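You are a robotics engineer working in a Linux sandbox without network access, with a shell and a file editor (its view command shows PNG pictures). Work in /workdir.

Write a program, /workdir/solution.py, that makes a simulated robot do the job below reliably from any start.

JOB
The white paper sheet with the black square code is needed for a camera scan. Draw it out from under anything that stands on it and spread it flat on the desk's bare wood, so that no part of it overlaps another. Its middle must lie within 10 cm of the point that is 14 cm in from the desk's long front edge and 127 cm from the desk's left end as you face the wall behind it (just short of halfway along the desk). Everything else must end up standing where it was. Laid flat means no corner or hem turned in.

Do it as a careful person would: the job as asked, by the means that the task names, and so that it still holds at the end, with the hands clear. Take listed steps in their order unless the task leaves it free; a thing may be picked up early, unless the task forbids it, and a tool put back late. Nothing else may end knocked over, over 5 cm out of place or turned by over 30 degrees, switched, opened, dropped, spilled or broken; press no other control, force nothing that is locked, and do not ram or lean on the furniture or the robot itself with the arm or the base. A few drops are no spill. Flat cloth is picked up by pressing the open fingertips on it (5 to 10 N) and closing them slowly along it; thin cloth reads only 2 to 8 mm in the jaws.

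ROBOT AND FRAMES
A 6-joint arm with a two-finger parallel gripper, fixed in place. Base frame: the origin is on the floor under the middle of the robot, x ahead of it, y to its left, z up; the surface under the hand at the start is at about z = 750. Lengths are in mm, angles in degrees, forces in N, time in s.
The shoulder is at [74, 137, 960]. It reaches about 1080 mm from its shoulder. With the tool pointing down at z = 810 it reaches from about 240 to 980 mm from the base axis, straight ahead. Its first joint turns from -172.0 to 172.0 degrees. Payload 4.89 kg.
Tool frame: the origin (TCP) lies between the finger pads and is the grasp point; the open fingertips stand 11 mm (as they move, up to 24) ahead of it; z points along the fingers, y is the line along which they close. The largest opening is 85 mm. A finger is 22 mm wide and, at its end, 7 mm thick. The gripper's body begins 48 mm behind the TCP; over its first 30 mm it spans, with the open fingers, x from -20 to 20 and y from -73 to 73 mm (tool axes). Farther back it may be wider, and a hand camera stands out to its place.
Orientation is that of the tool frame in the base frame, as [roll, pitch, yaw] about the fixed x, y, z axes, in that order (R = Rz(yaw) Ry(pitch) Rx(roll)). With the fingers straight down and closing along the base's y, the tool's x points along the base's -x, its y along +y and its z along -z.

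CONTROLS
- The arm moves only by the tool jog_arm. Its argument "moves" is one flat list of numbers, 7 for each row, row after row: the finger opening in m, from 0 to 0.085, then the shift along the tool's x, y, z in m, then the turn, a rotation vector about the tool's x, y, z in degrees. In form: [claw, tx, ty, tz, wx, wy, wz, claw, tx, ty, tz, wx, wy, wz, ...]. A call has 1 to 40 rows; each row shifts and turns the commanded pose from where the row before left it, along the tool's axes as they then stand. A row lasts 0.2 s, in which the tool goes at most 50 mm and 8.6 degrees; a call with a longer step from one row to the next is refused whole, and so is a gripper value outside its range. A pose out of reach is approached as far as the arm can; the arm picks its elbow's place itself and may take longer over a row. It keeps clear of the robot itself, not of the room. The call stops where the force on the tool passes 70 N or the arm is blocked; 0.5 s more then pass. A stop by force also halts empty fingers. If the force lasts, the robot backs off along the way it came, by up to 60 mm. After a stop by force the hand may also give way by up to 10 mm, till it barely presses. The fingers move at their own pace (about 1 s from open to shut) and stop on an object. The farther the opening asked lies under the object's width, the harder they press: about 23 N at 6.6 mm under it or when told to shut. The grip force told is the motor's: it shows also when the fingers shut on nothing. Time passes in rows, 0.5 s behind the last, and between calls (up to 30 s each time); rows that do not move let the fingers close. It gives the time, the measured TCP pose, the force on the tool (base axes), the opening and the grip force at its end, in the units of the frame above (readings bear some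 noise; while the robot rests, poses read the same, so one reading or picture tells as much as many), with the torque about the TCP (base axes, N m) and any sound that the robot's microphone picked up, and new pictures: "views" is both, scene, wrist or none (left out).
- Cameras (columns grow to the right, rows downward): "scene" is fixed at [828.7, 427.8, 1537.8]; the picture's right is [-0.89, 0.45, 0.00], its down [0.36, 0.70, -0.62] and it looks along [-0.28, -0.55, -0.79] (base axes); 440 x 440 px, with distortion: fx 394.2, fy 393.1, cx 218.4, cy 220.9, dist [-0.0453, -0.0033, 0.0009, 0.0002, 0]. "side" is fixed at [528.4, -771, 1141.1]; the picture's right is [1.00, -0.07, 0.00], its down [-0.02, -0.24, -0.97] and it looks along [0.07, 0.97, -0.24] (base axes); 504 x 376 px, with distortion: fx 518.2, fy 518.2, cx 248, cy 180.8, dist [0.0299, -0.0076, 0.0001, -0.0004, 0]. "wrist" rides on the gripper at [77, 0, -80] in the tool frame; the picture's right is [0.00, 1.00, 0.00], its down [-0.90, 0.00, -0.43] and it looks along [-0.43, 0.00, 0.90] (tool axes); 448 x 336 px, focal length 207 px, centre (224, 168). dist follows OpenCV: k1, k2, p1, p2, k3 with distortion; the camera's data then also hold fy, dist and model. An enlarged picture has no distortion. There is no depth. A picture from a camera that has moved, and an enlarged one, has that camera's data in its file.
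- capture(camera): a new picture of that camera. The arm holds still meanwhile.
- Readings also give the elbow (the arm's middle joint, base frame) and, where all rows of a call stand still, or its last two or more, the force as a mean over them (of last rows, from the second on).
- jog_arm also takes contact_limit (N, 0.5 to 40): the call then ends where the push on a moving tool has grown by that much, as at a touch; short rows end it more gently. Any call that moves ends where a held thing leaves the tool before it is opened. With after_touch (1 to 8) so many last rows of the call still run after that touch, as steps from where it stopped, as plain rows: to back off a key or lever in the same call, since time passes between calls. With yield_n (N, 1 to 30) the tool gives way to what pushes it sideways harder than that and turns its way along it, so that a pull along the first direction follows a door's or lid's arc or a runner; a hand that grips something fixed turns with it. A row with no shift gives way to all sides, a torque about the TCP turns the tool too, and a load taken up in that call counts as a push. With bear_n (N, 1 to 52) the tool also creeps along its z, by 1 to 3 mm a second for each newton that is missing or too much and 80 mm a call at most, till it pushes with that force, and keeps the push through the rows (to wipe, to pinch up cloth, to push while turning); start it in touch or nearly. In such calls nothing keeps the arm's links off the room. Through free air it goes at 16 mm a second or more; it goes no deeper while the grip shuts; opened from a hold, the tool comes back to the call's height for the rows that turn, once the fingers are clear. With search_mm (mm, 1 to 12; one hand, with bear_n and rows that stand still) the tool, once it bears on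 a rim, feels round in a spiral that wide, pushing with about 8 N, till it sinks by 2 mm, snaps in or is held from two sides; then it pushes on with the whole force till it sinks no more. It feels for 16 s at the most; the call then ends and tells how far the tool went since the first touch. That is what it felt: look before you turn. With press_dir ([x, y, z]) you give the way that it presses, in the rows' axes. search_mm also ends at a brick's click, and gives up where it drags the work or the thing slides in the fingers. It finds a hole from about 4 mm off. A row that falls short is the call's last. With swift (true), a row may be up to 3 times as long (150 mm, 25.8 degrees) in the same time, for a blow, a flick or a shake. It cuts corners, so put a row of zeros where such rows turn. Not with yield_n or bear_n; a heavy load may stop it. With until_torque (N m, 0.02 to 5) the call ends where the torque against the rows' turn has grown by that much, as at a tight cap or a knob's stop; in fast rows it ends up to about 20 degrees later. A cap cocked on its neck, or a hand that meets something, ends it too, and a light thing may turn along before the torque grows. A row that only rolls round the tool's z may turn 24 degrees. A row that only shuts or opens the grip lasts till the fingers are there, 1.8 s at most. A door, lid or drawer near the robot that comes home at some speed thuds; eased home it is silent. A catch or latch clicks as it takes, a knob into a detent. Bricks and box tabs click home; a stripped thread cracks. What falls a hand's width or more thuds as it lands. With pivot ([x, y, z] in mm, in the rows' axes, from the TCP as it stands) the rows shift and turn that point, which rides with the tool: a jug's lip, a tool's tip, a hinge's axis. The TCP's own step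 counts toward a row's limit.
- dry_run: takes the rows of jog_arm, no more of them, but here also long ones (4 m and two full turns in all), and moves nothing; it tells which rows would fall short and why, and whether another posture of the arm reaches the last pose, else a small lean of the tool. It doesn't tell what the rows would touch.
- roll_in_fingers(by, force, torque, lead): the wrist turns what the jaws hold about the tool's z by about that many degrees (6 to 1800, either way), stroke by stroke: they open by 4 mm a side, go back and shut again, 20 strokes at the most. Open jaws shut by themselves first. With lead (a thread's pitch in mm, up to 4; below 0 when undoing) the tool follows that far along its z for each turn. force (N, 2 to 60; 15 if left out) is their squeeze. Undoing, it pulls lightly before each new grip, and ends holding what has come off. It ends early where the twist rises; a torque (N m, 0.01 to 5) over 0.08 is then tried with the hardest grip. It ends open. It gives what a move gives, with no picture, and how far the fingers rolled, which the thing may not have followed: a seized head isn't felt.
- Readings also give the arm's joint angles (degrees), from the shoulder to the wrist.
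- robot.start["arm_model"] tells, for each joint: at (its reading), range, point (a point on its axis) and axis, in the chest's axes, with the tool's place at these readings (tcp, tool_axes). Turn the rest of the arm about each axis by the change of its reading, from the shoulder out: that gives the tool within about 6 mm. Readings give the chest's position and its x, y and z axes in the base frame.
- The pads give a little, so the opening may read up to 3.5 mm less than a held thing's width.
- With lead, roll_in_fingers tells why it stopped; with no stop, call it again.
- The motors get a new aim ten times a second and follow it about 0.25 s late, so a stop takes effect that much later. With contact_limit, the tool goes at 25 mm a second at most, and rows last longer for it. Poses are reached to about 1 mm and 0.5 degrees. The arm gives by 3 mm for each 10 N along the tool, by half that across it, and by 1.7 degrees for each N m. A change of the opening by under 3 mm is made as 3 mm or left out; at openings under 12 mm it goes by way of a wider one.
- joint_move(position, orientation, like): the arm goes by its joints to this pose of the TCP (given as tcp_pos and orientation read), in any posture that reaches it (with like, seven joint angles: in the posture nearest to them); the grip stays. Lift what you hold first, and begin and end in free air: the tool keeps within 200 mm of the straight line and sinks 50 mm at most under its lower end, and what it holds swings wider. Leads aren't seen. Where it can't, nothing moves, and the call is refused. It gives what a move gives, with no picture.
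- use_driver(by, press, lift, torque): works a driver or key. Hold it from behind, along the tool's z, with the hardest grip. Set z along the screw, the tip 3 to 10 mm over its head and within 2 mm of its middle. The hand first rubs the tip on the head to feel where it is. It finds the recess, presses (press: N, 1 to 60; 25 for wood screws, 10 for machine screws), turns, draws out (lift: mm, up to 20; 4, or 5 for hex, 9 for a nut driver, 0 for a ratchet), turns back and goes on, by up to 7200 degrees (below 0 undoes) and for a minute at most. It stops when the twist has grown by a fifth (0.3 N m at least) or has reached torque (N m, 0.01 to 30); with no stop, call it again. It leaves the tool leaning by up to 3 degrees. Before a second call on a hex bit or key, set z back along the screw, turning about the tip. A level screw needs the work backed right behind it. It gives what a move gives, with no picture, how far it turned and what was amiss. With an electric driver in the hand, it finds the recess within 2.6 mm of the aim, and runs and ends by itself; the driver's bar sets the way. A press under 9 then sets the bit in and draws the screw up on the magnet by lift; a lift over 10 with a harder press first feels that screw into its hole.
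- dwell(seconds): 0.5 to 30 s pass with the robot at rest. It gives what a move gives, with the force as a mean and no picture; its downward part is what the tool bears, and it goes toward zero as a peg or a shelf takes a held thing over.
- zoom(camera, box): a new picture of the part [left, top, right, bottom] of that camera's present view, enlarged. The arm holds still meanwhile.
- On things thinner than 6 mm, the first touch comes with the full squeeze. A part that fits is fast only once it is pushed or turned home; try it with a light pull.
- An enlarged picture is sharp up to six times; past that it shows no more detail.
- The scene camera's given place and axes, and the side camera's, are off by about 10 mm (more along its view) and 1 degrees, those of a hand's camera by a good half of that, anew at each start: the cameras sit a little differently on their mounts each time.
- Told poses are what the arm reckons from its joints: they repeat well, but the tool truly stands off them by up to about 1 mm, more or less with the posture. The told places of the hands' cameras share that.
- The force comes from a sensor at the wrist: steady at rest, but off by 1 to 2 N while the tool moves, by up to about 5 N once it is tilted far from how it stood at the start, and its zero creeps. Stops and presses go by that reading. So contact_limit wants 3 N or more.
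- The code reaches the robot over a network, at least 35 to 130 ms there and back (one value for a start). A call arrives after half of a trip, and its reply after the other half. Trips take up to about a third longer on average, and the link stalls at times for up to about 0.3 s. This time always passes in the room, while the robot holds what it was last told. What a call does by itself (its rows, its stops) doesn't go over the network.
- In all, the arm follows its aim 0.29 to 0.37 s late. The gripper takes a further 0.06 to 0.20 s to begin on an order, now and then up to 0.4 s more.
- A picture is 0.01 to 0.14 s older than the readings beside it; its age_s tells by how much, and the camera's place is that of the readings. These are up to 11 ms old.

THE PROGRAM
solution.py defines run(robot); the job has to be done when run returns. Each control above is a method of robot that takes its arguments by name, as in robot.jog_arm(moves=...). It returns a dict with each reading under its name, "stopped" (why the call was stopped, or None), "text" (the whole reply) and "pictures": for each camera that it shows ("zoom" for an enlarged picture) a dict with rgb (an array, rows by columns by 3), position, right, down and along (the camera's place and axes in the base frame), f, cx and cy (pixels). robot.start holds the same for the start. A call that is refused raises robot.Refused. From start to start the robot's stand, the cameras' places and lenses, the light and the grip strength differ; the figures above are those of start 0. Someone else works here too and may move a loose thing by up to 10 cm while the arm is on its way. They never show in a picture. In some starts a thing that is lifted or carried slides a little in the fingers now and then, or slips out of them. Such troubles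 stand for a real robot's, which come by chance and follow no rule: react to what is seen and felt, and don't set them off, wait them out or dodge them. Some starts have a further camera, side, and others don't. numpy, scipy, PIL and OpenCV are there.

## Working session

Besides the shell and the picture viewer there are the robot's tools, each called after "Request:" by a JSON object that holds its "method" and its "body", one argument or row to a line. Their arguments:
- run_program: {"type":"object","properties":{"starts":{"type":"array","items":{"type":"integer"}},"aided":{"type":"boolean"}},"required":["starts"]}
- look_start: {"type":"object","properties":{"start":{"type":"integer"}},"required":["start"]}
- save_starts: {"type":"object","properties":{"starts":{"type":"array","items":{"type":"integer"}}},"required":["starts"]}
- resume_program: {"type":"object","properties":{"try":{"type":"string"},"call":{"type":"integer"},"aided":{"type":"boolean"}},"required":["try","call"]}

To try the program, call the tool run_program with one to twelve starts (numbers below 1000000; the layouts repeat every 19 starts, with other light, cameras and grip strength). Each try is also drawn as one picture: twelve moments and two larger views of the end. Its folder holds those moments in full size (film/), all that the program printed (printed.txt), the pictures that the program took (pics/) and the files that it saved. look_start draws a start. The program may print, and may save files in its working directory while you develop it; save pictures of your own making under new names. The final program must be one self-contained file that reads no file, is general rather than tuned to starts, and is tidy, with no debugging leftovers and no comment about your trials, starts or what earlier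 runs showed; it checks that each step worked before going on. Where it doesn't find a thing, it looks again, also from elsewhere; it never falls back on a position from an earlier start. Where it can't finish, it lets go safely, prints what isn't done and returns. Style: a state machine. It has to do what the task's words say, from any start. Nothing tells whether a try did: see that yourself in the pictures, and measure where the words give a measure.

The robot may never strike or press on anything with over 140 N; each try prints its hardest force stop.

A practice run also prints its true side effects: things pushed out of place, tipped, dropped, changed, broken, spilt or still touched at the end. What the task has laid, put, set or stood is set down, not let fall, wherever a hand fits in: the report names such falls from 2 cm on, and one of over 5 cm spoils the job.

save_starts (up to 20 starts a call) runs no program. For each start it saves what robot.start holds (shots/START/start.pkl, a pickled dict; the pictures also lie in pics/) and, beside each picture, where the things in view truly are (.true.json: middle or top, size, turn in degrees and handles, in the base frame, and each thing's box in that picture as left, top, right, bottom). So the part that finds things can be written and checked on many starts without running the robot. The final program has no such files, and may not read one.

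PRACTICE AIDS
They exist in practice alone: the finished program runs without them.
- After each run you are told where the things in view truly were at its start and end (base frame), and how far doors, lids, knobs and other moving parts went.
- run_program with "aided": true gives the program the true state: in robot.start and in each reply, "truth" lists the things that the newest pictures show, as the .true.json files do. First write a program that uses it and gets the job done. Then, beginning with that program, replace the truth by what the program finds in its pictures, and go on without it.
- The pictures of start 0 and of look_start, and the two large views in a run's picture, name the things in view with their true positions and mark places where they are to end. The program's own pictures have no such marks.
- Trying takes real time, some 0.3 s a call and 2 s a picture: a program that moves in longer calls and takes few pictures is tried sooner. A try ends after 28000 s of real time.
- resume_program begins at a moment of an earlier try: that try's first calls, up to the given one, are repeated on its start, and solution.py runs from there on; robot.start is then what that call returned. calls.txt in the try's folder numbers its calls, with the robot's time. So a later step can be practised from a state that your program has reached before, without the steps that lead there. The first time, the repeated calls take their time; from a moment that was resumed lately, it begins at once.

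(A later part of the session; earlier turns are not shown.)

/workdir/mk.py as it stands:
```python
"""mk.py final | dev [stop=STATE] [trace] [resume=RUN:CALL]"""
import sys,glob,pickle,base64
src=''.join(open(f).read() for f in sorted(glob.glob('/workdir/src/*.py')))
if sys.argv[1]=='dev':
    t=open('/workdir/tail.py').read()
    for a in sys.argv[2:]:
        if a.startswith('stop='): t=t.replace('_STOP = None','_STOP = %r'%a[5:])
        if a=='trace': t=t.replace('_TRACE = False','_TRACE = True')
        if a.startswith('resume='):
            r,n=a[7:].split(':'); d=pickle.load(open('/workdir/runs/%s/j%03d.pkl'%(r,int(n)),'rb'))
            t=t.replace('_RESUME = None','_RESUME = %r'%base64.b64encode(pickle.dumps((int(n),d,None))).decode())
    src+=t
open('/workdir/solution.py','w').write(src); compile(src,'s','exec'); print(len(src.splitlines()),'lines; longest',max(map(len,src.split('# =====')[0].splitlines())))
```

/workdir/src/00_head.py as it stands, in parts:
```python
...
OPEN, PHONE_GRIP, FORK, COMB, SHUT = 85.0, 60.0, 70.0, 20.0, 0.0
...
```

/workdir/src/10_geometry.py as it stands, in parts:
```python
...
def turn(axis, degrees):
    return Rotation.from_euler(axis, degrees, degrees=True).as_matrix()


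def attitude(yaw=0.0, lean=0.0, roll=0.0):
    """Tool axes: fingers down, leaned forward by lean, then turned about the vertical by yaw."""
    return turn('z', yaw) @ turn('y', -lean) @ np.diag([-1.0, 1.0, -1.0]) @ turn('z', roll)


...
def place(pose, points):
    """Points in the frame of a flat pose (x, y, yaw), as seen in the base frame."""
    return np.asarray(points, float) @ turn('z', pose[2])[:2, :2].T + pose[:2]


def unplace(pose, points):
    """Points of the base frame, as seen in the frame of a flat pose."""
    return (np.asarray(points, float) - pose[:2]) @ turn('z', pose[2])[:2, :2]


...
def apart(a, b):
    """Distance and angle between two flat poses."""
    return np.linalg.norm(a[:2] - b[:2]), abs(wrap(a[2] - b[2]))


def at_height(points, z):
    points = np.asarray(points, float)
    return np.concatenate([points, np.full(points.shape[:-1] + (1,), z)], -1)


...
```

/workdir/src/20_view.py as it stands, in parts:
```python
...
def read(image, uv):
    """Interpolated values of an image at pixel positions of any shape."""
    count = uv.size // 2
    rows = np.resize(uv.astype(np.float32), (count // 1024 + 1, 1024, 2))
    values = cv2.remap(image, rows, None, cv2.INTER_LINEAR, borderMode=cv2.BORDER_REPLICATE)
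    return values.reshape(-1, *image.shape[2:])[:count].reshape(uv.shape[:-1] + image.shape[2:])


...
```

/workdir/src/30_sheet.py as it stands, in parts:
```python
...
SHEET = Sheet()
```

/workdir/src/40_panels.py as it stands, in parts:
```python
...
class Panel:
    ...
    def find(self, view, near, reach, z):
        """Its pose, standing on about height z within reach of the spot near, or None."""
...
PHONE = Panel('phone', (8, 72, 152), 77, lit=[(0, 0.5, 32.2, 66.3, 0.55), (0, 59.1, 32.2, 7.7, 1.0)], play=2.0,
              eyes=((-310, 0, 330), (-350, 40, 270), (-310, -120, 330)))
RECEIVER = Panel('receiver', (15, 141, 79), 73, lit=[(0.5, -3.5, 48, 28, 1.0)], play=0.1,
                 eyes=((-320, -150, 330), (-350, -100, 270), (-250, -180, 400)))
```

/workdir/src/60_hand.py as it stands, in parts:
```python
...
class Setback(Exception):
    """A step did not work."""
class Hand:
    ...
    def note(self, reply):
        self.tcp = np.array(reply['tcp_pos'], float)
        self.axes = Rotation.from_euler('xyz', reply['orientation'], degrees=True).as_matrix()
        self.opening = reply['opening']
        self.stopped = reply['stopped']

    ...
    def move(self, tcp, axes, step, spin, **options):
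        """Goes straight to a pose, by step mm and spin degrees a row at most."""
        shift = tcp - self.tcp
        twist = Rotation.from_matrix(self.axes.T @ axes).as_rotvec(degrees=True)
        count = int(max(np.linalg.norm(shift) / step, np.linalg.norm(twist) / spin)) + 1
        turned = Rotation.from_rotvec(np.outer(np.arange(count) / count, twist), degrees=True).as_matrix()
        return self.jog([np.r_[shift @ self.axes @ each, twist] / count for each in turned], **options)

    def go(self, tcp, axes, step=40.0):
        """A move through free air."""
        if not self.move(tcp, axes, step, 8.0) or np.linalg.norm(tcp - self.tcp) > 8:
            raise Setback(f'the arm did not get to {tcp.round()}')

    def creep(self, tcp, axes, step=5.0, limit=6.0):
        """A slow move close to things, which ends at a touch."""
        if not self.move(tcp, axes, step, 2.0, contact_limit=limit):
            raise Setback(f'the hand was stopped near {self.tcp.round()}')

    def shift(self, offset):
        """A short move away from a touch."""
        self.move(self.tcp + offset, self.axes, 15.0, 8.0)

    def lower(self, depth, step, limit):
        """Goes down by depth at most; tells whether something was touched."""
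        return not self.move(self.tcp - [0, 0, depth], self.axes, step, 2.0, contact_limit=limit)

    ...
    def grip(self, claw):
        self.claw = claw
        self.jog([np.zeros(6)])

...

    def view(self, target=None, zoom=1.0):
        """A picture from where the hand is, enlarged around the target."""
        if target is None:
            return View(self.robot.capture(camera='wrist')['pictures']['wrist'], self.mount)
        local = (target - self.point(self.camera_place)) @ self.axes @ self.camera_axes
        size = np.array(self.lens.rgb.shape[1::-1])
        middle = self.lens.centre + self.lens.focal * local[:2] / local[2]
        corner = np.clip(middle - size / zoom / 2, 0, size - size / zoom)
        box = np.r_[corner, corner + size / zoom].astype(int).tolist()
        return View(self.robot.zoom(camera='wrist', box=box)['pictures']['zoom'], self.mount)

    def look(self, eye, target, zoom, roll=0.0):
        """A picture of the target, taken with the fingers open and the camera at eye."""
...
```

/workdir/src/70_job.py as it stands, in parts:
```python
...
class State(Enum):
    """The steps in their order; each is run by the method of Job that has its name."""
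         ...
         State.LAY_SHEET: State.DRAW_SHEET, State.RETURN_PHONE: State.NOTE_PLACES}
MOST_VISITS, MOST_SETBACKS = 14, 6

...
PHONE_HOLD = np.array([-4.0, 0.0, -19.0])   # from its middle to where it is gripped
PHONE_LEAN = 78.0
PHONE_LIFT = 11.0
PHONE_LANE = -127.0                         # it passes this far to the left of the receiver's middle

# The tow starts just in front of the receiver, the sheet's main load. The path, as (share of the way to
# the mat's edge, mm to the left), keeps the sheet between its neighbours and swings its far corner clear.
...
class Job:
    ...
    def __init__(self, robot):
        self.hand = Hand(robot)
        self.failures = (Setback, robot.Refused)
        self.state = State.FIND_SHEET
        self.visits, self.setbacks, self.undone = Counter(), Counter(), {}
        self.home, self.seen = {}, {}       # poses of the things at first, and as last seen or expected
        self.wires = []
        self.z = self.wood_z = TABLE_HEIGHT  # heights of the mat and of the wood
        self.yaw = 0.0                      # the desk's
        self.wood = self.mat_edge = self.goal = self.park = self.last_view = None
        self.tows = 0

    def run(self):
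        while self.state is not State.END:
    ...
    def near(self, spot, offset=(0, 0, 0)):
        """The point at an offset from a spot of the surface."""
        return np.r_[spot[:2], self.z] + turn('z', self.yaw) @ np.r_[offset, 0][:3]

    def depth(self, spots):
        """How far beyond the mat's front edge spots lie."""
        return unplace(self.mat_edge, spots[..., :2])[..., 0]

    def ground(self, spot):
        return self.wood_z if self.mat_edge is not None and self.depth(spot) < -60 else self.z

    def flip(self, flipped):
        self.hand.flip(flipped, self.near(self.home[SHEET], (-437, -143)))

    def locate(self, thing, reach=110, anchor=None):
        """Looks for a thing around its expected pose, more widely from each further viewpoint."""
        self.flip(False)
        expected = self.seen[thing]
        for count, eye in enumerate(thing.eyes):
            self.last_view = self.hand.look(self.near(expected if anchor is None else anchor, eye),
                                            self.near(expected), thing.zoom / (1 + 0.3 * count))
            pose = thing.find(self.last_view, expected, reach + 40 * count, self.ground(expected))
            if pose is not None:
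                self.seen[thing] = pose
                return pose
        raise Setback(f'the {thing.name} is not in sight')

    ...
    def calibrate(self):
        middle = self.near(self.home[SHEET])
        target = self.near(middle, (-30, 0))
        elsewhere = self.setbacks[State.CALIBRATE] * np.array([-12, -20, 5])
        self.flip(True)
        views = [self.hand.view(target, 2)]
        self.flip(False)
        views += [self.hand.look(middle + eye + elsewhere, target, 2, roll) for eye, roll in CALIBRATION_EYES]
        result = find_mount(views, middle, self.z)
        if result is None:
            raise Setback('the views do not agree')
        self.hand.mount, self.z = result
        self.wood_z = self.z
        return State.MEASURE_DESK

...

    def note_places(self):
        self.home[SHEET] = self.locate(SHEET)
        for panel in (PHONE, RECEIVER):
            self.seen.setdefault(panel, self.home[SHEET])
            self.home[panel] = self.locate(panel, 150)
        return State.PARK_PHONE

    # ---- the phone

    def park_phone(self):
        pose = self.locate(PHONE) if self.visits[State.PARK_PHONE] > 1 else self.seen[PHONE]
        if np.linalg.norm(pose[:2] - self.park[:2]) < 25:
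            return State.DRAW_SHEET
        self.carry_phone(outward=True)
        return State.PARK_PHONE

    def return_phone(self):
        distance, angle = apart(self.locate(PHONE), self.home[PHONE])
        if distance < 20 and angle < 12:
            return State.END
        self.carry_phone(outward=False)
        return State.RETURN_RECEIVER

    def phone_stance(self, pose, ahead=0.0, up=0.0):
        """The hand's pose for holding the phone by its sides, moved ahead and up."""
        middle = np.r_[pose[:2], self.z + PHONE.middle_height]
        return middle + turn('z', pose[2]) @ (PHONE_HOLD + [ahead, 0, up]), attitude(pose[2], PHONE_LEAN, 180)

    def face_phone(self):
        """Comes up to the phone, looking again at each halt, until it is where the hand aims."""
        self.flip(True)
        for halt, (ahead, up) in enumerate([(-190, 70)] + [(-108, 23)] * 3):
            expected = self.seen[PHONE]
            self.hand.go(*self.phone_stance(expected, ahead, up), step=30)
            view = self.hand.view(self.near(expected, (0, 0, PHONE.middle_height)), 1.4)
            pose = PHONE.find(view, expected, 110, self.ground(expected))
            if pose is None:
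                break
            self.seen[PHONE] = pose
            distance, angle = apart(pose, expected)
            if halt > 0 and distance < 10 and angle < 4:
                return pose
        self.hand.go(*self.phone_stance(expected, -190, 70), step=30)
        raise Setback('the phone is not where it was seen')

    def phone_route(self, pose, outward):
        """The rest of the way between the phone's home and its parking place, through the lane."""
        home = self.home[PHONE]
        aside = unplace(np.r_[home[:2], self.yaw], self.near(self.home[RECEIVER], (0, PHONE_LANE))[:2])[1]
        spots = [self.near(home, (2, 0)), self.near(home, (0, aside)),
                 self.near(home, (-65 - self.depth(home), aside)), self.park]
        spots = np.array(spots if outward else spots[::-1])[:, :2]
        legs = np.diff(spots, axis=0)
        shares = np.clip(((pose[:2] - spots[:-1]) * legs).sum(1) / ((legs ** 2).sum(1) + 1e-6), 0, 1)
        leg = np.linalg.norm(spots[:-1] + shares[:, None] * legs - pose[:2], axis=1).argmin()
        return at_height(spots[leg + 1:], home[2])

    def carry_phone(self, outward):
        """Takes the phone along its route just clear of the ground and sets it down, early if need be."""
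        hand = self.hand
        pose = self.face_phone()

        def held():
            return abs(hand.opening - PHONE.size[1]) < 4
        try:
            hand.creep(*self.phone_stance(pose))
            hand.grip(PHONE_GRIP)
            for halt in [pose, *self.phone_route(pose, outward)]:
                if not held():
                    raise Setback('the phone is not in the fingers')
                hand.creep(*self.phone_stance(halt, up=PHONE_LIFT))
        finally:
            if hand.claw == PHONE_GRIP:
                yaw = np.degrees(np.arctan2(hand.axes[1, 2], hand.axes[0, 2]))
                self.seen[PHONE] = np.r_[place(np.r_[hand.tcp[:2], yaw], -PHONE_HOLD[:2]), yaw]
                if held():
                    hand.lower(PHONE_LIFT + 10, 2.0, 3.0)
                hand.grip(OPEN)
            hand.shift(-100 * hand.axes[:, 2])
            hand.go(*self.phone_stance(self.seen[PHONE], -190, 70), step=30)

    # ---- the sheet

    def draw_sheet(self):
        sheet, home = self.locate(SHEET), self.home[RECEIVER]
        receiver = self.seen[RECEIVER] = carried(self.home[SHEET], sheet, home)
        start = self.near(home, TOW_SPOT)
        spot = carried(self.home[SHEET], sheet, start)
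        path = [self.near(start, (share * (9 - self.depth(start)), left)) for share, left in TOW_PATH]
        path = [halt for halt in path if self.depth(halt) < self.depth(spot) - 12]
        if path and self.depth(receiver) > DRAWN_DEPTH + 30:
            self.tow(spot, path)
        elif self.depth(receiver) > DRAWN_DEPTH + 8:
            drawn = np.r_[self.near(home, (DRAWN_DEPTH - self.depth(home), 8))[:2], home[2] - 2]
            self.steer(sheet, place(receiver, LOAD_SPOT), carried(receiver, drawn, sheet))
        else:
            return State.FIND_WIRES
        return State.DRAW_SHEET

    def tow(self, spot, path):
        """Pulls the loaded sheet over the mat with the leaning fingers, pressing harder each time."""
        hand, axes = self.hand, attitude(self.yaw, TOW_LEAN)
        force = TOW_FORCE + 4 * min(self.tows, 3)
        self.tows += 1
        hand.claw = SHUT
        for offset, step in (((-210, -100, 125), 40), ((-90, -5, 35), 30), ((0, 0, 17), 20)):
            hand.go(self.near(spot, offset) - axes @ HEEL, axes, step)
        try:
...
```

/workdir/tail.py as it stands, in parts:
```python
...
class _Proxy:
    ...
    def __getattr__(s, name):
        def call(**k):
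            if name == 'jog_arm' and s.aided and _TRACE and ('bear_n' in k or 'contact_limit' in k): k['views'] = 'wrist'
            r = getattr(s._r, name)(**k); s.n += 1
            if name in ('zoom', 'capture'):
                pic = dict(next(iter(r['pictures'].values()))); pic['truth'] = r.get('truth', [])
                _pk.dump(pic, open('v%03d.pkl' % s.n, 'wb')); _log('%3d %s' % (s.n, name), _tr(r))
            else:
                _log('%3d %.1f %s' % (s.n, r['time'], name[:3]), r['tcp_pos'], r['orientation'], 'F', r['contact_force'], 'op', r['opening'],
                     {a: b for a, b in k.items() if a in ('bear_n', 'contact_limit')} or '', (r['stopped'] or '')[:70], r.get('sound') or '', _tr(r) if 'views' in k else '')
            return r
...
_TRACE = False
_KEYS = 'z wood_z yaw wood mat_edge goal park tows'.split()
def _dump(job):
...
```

```bash
cd /workdir && sed -i '/if DEBUG: print/d' src/40_panels.py && python - <<'E'
s=open('src/70_job.py').read()
a=s.index("    # ---- the phone\n"); b=s.index("    # ---- the sheet\n")
s=s[:a]+'''    # ---- the phone

    def park_phone(self):
        if np.linalg.norm(self.locate_phone()[:2] - self.park[:2]) < 25:
            return State.DRAW_SHEET
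        self.carry_phone(outward=True)
        return State.PARK_PHONE

    def return_phone(self):
        distance, angle = apart(self.locate_phone(), self.home[PHONE])
        if distance > 15 or angle > 12:
            self.check_again = True
            self.carry_phone(outward=False)
            return State.RETURN_PHONE
        again, self.check_again = self.check_again, False
        return State.RETURN_RECEIVER if again else State.END

    def phone_stance(self, pose, ahead=0.0, up=0.0):
        """The hand's pose for holding the phone by its sides, moved ahead and up."""
        middle = np.r_[pose[:2], self.z + PHONE.middle_height]
        return middle + turn('z', pose[2]) @ (PHONE_HOLD + [ahead, 0, up]), attitude(pose[2], PHONE_LEAN, 180)

    def face_phone(self, halt):
        """Looks at the phone from a halt on the way to gripping it; gives its pose or None."""
        expected = self.seen[PHONE]
        self.flip(True)
        self.hand.go(*self.phone_stance(expected, *halt), step=30)
        view = self.hand.view(self.near(expected, (0, 0, PHONE.middle_height)), 1.4)
        pose = PHONE.find(view, expected, 110, self.ground(expected))
        if pose is not None:
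            self.seen[PHONE] = pose
        return pose

    def locate_phone(self):
        pose = self.face_phone(PHONE_FAR) if self.hand.flipped else None
        return self.locate(PHONE) if pose is None else pose

    def phone_route(self, pose, outward):
        """Halts on the rest of the way between the phone's home and its parking place, through the lane."""
        home = self.home[PHONE]
        aside = unplace(np.r_[home[:2], self.yaw], self.near(self.home[RECEIVER], (0, PHONE_LANE))[:2])[1]
        corners = [self.near(home, (2, 0)), self.near(home, (0, aside)),
                   self.near(home, (-65 - self.depth(home), aside)), self.park]
        corners = np.array(corners if outward else corners[::-1])[:, :2]
        legs = np.diff(corners, axis=0)
        shares = np.clip(((pose[:2] - corners[:-1]) * legs).sum(1) / ((legs ** 2).sum(1) + 1e-6), 0, 1)
        leg = np.linalg.norm(corners[:-1] + shares[:, None] * legs - pose[:2], axis=1).argmin()
        halts = [pose]
        for corner in at_height(corners[leg + 1:], home[2]):
            halts += list(np.linspace(halts[-1], corner, int(apart(halts[-1], corner)[0] / 85) + 2)[1:])
        return halts

    def carry_phone(self, outward):
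        """Takes the phone along its route just clear of the ground and sets it down; early if it slips."""
        hand = self.hand
        self.face_phone(PHONE_FAR)
        try:
            for _ in range(3):
                expected, pose = self.seen[PHONE], self.face_phone(PHONE_CLOSE)
                if pose is not None and (np.array(apart(pose, expected)) < [9, 4]).all():
                    break
            else:
                raise Setback('the phone is not where it was seen')
            self.hold_and_carry(pose, outward)
        finally:
            hand.go(*self.phone_stance(self.seen[PHONE], *PHONE_FAR), step=30)

    def hold_and_carry(self, pose, outward):
        hand = self.hand

        def held():
            return abs(hand.opening - PHONE.size[1]) < 4
        try:
            hand.creep(*self.phone_stance(pose))
            empty = hand.weigh()
            hand.grip(PHONE_GRIP)
            if not held():
                raise Setback('the phone is not in the fingers')
            for halt in self.phone_route(pose, outward):
                free = hand.move(*self.phone_stance(halt, up=PHONE_LIFT), 5.0, 2.0, contact_limit=5.0)
                if not (free and held() and hand.weigh() - empty > PHONE_WEIGHT / 2):
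                    print('The phone has slipped or touched something; taking a new hold.')
                    break
        finally:
            if hand.claw == PHONE_GRIP:
                yaw = np.degrees(np.arctan2(hand.axes[1, 2], hand.axes[0, 2]))
                self.seen[PHONE] = np.r_[place(np.r_[hand.tcp[:2], yaw], -PHONE_HOLD[:2]), yaw]
                if held():
                    hand.lower(PHONE_LIFT + 10, 2.0, 3.0)
                hand.grip(OPEN)
            hand.shift(-80 * hand.axes[:, 2])

'''+s[b:]
s=s.replace("""PHONE_LIFT = 11.0
""","""PHONE_LIFT = 11.0
PHONE_WEIGHT = 2.0
PHONE_FAR, PHONE_CLOSE = (-190, 70), (-108, 23)   # halts (ahead, up) on the way to it
""")
s=s.replace("MOST_VISITS, MOST_SETBACKS = 14, 6","MOST_VISITS, MOST_SETBACKS = 20, 6")
s=s.replace("        self.tows = 0\n","        self.tows = 0\n        self.check_again = False\n")
s=s.replace("        self.wood_z = self.z\n","")
s=s.replace("self.wood = self.mat_edge = self.goal = self.park = self.last_view = None","self.wood = self.mat_edge = self.goal = self.park = None")
s=s.replace("""            self.last_view = self.hand.look(self.near(expected if anchor is None else anchor, eye),
                                            self.near(expected), thing.zoom / (1 + 0.3 * count))
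            pose = thing.find(self.last_view, expected,""","""            view = self.hand.look(self.near(expected if anchor is None else anchor, eye),
                                  self.near(expected), thing.zoom / (1 + 0.3 * count))
            pose = thing.find(view, expected,""")
s=s.replace("self.depth(spot) < -60 else","self.depth(spot) < -15 else")
s=s.replace("""        self.hand.flip(flipped, self.near(self.home[SHEET], (-437, -143)))
""","""        if flipped != self.hand.flipped:
            elsewhere = np.array([-8, -20, 8]) * (sum(self.setbacks.values()) % 4)
            self.hand.flip(self.near(self.home[SHEET], elsewhere + [-437, -143, 0]))
""")
open('src/70_job.py','w').write(s)
s=open('src/60_hand.py').read()
a=s.index("    def flip("); b=s.index("    def view(")
s=s[:a]+'''    def weigh(self):
        """The downward force on the resting hand."""
        return -self.robot.dwell(seconds=0.5)['contact_force'][2]

    def flip(self, spot):
        """Changes between the two postures of the wrist, in the free air over a spot at the desk's edge.

        Flipped, the camera is over the fingers, so that they can come in almost level.
        """
        postures = {False: (spot + [0, 0, 300], attitude(), [-20, 0, 0, 100, 106, 90, -20]),
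                    True: (spot + [140, 0, 250], attitude(0, 60, 180), [-20, 0, 0, 130, 10, -90, 0])}
        self.go(*postures[self.flipped][:2])
        tcp, axes, joints = postures[not self.flipped]
        angles = Rotation.from_matrix(axes).as_euler('xyz', degrees=True)
        self.note(self.robot.joint_move(position=tcp.tolist(), orientation=angles.tolist(), like=joints))
        if self.stopped:
            raise Setback('the wrist did not turn over')
        self.flipped = not self.flipped

'''+s[b:]
open('src/60_hand.py','w').write(s)
s=open('tail.py').read().replace("park tows'","park tows check_again'").replace("'op', r['opening'],","'op', r['opening'], r['finger_force'],"); open('tail.py','w').write(s)
E
python mk.py dev trace
```

```text
1108 lines; longest 113
```

Request:
{"method": "run_program", "body": {
  "starts": [1,3],
  "aided": true
}}

```text
start 1: the program ran to its end; ended at 1010 s after 509 calls; force stops 0; side effects: phone was pushed out of place; receiver was pushed out of place; picture: runs/023_start1/film.png
truly, at the start (base frame, mm): marker sheet middle [917.0, -37.0, 753.0], its own corners [[877.0, 140.0, 753.0], [763.0, -134.0, 753.0], [957.0, -215.0, 753.0], [1071.0, 60.0, 754.0]], 100% lying open; desk front strip top [600.0, -420.0, 750.0], turned -90.0 degrees
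truly, at the end (base frame, mm): marker sheet middle [614.0, -126.0, 752.0], its own corners [[545.0, 41.0, 755.0], [478.0, -247.0, 750.0], [683.0, -294.0, 750.0], [749.0, -5.0, 750.0]], 100% lying open; desk front strip top [600.0, -420.0, 750.0], turned -90.0 degrees; lock nut middle [869.0, -189.0, 877.0], turned -117.0 degrees; aisle side propeller middle [871.0, -172.0, 870.0], turned -117.0 degrees; aisle side small motor middle [869.0, -189.0, 857.0], turned to -21.4 degrees (shut 0.0, open 360.0); inner whip aerial middle [711.0, 50.0, 873.0], turned to -0.1 degrees (shut 0.0, open 75.0); receiver power button middle [695.0, 27.0, 822.0], slid to -0.0 (shut 0.0, open 1.0); receiver search button middle [692.0, 26.0, 808.0], slid to -0.0 (shut 0.0, open 1.0); red jumper wire middle [710.0, -90.0, 751.0]; black jumper wire middle [702.0, -85.0, 751.0]; phone stand middle [864.0, -56.0, 801.0], turned to 43.6 degrees (shut 0.0, open 44.0); receiver band button middle [688.0, 26.0, 794.0], slid to -0.0 (shut 0.0, open 1.0); receiver channel button middle [685.0, 25.0, 781.0], slid to -0.0 (shut 0.0, open 1.0); outer whip aerial middle [697.0, 126.0, 875.0], turned to -0.1 degrees (shut 0.0, open 75.0); phone middle [829.0, -53.0, 757.0], turned -95.0 degrees; receiver record button middle [682.0, 24.0, 767.0], slid to -0.0 (shut 0.0, open 1.0)
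truly, parts that move: aisle side small motor turns from 0 (shut) to 360 (open) degrees: 0 at the start, -21.4 to 3.2 on the way, -21.4 at the end; battery strap turns from 0 (shut) to 150 (open) degrees: -0 at the start, -0 to -0 on the way, -0 at the end; receiver power button slides from 0 (shut) to 1 (open) mm: -0 at the start, -0 to -0 on the way, -0 at the end; outer small motor turns from 0 (shut) to 360 (open) degrees: -0 at the start, -0 to -0 on the way, -0 at the end; phone stand turns from 0 (shut) to 44 (open) degrees: 44 at the start, 43.6 to 44 on the way, 43.6 at the end; inner whip aerial turns from 0 (shut) to 75 (open) degrees: -0 at the start, -0.2 to -0 on the way, -0.1 at the end; receiver channel button slides from 0 (shut) to 1 (open) mm: -0 at the start, -0 to -0 on the way, -0 at the end; receiver search button slides from 0 (shut) to 1 (open) mm: -0 at the start, -0 to -0 on the way, -0 at the end
Setback in putting the wires back: the fingertips did not land where they should.
Setback in putting the wires back: the hand was stopped near [ 855. -107.  792.].
Setback in putting the wires back: the hand was stopped near [ 853. -112.  795.].
Setback in putting the wires back: the dark wire is not in sight.
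Setback in putting the wires back: the dark wire is not in sight.
Setback in putting the wires back: the dark wire is not in sight.
Setback in putting the receiver back: the receiver is not in sight.
Setback in putting the receiver back: the receiver is not in sight.
Setback in putting the receiver back: the receiver is not in sight.
Setback in putting the receiver back: the receiver is not in sight.
Setback in putting the receiver back: the receiver is not in sight.
Setback in putting the receiver back: the receiver is not in sight.
The phone has slipped or touched something; taking a new hold.
The phone has slipped or touched something; taking a new hold.
The phone has slipped or touched something; taking a new hold.
Setback in putting the phone back: the phone is not in sight.
Setback in putting the phone back: the phone is not in sight.
Setback in putting the phone back: the phone is not in sight.
Setback in putting the phone back: the phone is not in sight.
Setback in putting the phone back: the phone is not in sight.
Setback in putting the phone back: the phone is not in sight.
Not done: putting the wires back (the dark wire is not in sight).
Not done: putting the receiver back (the receiver is not in sight).
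Not done: laying the sheet flat in its place (it did not come right).
Not done: putting the phone back (the phone is not in sight).

start 3: the program ran to its end; ended at 951 s after 491 calls; force stops 0; side effects: receiver was pushed out of place; picture: runs/023_start3/film.png
truly, at the start (base frame, mm): marker sheet middle [917.0, 63.0, 753.0], its own corners [[877.0, 240.0, 753.0], [763.0, -34.0, 753.0], [957.0, -115.0, 753.0], [1071.0, 159.0, 754.0]], 100% lying open; desk front strip top [600.0, -320.0, 750.0], turned -90.0 degrees; aisle side propeller middle [851.0, -90.0, 870.0], turned -90.0 degrees; aisle side small motor middle [857.0, -106.0, 857.0], turned to 0.0 degrees (shut 0.0, open 360.0)
truly, at the end (base frame, mm): marker sheet middle [714.0, 14.0, 752.0], its own corners [[557.0, 104.0, 750.0], [682.0, -165.0, 750.0], [872.0, -76.0, 753.0], [747.0, 193.0, 750.0]], 100% lying open; desk front strip top [600.0, -320.0, 750.0], turned -90.0 degrees; inner whip aerial middle [748.0, 143.0, 872.0], turned to -0.8 degrees (shut 0.0, open 75.0); receiver channel button middle [758.0, 104.0, 781.0], slid to -0.0 (shut 0.0, open 1.0); receiver record button middle [757.0, 101.0, 768.0], slid to -0.0 (shut 0.0, open 1.0); video receiver middle [702.0, 132.0, 790.0], turned -15.0 degrees; outer whip aerial middle [674.0, 163.0, 874.0], turned to -0.8 degrees (shut 0.0, open 75.0); receiver stand middle [712.0, 170.0, 767.0], turned to 57.0 degrees (shut 0.0, open 58.0); lock nut middle [856.0, -106.0, 877.0], turned -90.0 degrees; aisle side small motor middle [856.0, -106.0, 857.0], turned to 0.0 degrees (shut 0.0, open 360.0); aisle side propeller middle [850.0, -90.0, 870.0], turned -90.0 degrees; phone middle [931.0, 24.0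, 828.0], turned -93.0 degrees; phone stand middle [965.0, 22.0, 784.0], turned to 43.8 degrees (shut 0.0, open 44.0); black jumper wire middle [957.0, 77.0, 754.0]; desk mat middle [983.0, -28.0, 751.0], turned -88.0 degrees; red jumper wire middle [998.0, 75.0, 755.0]
truly, parts that move: aisle side small motor turns from 0 (shut) to 360 (open) degrees: 0 at the start, 0 to 0 on the way, 0 at the end; battery strap turns from 0 (shut) to 150 (open) degrees: -0 at the start, -0 to -0 on the way, -0 at the end; phone stand turns from 0 (shut) to 44 (open) degrees: 44 at the start, 43.8 to 44 on the way, 43.8 at the end; inner whip aerial turns from 0 (shut) to 75 (open) degrees: -0 at the start, -0.8 to -0 on the way, -0.8 at the end; outer small motor turns from 0 (shut) to 360 (open) degrees: -0 at the start, -0 to -0 on the way, -0 at the end; receiver power button slides from 0 (shut) to 1 (open) mm: -0 at the start, -0 to -0 on the way, -0 at the end; receiver search button slides from 0 (shut) to 1 (open) mm: -0 at the start, -0 to -0 on the way, -0 at the end; receiver band button slides from 0 (shut) to 1 (open) mm: -0 at the start, -0 to -0 on the way, -0 at the end
Setback in putting the wires back: the dark wire is not in sight.
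Setback in putting the wires back: the dark wire is not in sight.
Setback in putting the wires back: the dark wire is not in sight.
Setback in putting the wires back: the hand was stopped near [1012.  110.  793.].
Setback in putting the wires back: the dark wire is not in sight.
Setback in putting the wires back: the hand was stopped near [1012.  111.  792.].
Setback in putting the receiver back: the receiver is not in sight.
Setback in putting the receiver back: the receiver is not in sight.
Setback in putting the receiver back: the receiver is not in sight.
Setback in putting the receiver back: the receiver is not in sight.
Setback in putting the receiver back: the receiver is not in sight.
Setback in putting the receiver back: the receiver is not in sight.
The phone has slipped or touched something; taking a new hold.
The phone has slipped or touched something; taking a new hold.
Not done: putting the wires back (the hand was stopped near [1012.  111.  792.]).
Not done: putting the receiver back (the receiver is not in sight).
Not done: laying the sheet flat in its place (it did not come right).
```

```bash
cd /workdir && ls && wc -l src/*.py && ls runs | tail -8 && cat mk.py tail.py dev.py
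```

```text
body.py
cal19.pkl
cal19b.pkl
cs.py
dev.py
exp.py
last.sh
lib.py
mk.py
mk.sh
mont.py
old
pics
runs
shots
solution.py
src
start0
t1.py
t10.py
t11.py
t12.py
t13.py
t14.py
t15.py
t16.py
t2.py
t3.py
t4.py
t5.py
t6.py
t7.py
t8.py
t9.py
tail.py
tile.py
tri.py
   33 src/00_head.py
   50 src/10_geometry.py
  124 src/20_view.py
   31 src/25_desk.py
   76 src/30_sheet.py
   93 src/40_panels.py
   65 src/45_wires.py
  122 src/60_hand.py
  449 src/70_job.py
 1043 total
019_start4
019_start6
019_start9
020_start0
021_start0
022_start1
023_start1
023_start3
"""mk.py final | dev [stop=STATE] [trace] [resume=RUN:CALL]"""
import sys,glob,pickle,base64
src=''.join(open(f).read() for f in sorted(glob.glob('/workdir/src/*.py')))
if sys.argv[1]=='dev':
    t=open('/workdir/tail.py').read()
    for a in sys.argv[2:]:
        if a.startswith('stop='): t=t.replace('_STOP = None','_STOP = %r'%a[5:])
        if a=='trace': t=t.replace('_TRACE = False','_TRACE = True')
        if a.startswith('resume='):
            r,n=a[7:].split(':'); d=pickle.load(open('/workdir/runs/%s/j%03d.pkl'%(r,int(n)),'rb'))
            t=t.replace('_RESUME = None','_RESUME = %r'%base64.b64encode(pickle.dumps((int(n),d,None))).decode())
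    src+=t
open('/workdir/solution.py','w').write(src); compile(src,'s','exec'); print(len(src.splitlines()),'lines; longest',max(map(len,src.split('# =====')[0].splitlines())))


# ======================= development wrapper (not part of the final program)
import pickle as _pk, base64 as _b64, traceback as _tb, time as _time
_RESUME = None
_STOP = None
_NAMES = ('marker sheet', 'video receiver', 'phone', 'black jumper wire', 'red jumper wire', 'usb stick')
def _log(*a):
    with open('log.txt', 'a') as f: print(*a, file=f)
def _tr(r):
    out = []
    for t in r.get('truth', []) or []:
        if t['name'] == 'marker sheet':
            c = np.array(t['own_corners'])[:, :2]; e = c[0] - c[1] + c[3] - c[2]
            out.append('sheet(%.0f,%.0f,%.1f top%.0f open%s)' % (*c.mean(0), np.degrees(np.arctan2(e[1], e[0])) - 90, t['top_z'], t.get('lies_open')))
        elif t['name'] in _NAMES:
            out.append('%s(%.0f,%.0f,%.0f%s)' % (t['name'][:5], *t['centre'], '' if t.get('yaw') is None else ' y%.0f t%s' % (t['yaw'] + 90, t.get('tilt'))))
    return ' '.join(out)
class _Proxy:
    def __init__(s, robot, n=0):
        s._r = robot; s.start = robot.start; s.Refused = robot.Refused; s.n = n; s.aided = bool(robot.start.get('truth'))
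    def __getattr__(s, name):
        def call(**k):
            if name == 'jog_arm' and s.aided and _TRACE and ('bear_n' in k or 'contact_limit' in k): k['views'] = 'wrist'
            r = getattr(s._r, name)(**k); s.n += 1
            if name in ('zoom', 'capture'):
                pic = dict(next(iter(r['pictures'].values()))); pic['truth'] = r.get('truth', [])
                _pk.dump(pic, open('v%03d.pkl' % s.n, 'wb')); _log('%3d %s' % (s.n, name), _tr(r))
            else:
                _log('%3d %.1f %s' % (s.n, r['time'], name[:3]), r['tcp_pos'], r['orientation'], 'F', r['contact_force'], 'op', r['opening'], r['finger_force'],
                     {a: b for a, b in k.items() if a in ('bear_n', 'contact_limit')} or '', (r['stopped'] or '')[:70], r.get('sound') or '', _tr(r) if 'views' in k else '')
            return r
        return call
_TRACE = False
_KEYS = 'z wood_z yaw wood mat_edge goal park tows check_again'.split()
def _dump(job):
    key = lambda t: t.name
    return dict({k: getattr(job, k) for k in _KEYS}, state=job.state.name, mount=job.hand.mount, flipped=job.hand.flipped, claw=job.hand.claw,
                visits={k.name: v for k, v in job.visits.items()}, wires=[(w.course, w.red) for w in job.wires],
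                home={key(t): p for t, p in job.home.items()}, seen={key(t): p for t, p in job.seen.items()})
def run(robot):
    np.set_printoptions(precision=1, suppress=True, linewidth=200)
    if _RESUME:
        n, d, lens = _pk.loads(_b64.b64decode(_RESUME))
        proxy = _Proxy(robot, n); proxy.start = robot.jog_arm(moves=[d['claw'] / 1000, 0, 0, 0, 0, 0, 0], views='wrist'); proxy.n += 1
        proxy.aided = bool(proxy.start.get('truth'))
        job = Job(proxy)
        for k in _KEYS: setattr(job, k, d[k])
        job.state = State[d['state']]; job.hand.mount = d['mount']; job.hand.flipped = d['flipped']; job.hand.claw = d['claw']
        job.visits = Counter({State[k]: v for k, v in d['visits'].items()}); job.wires = [Wire(*w) for w in d['wires']]
        things = {t.name: t for t in [SHEET, PHONE, RECEIVER] + job.wires}
        job.home = {things[k]: v for k, v in d['home'].items()}; job.seen = {things[k]: v for k, v in d['seen'].items()}
    else:
        proxy = _Proxy(robot); job = Job(proxy)
    step = job.step
    def logged():
        before = job.state
        _pk.dump(_dump(job), open('j%03d.pkl' % proxy.n, 'wb'))
        _log('=== call', proxy.n, before.name)
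        if _STOP == before.name: job.state = State.END; return
        step()
        _log('    ->', job.state.name, {t.name: p.round(1).tolist() for t, p in job.seen.items()})
        if before is State.NOTE_PLACES: _log('    mount', job.hand.mount, 'z', job.z, 'yaw', job.yaw, 'mat', job.mat_edge, 'goal', job.goal, 'park', job.park)
    job.step = logged
    job.run()
import glob,pickle,time,sys
DEBUG=False
exec(''.join(open(f).read() for f in sorted(glob.glob('/workdir/src/*.py'))))
def P(run,n): return pickle.load(open(f'/workdir/runs/{run}/{n}.pkl','rb'))
def T(p,name):
    for t in p['truth']:
        if t['name']==name: return t
def sheet_truth(p):
    c=np.array(T(p,'marker sheet')['own_corners'])[:,:2]; d=c[3]-c[0]+c[2]-c[1]; e=c[0]-c[1]+c[3]-c[2]
    return np.r_[c.mean(0), np.degrees(np.arctan2(e[1],e[0]))-90]
S19=[0,1,2,3,4,6,9,11,12,13,15,18]
np.set_printoptions(precision=1,suppress=True,linewidth=200)
```

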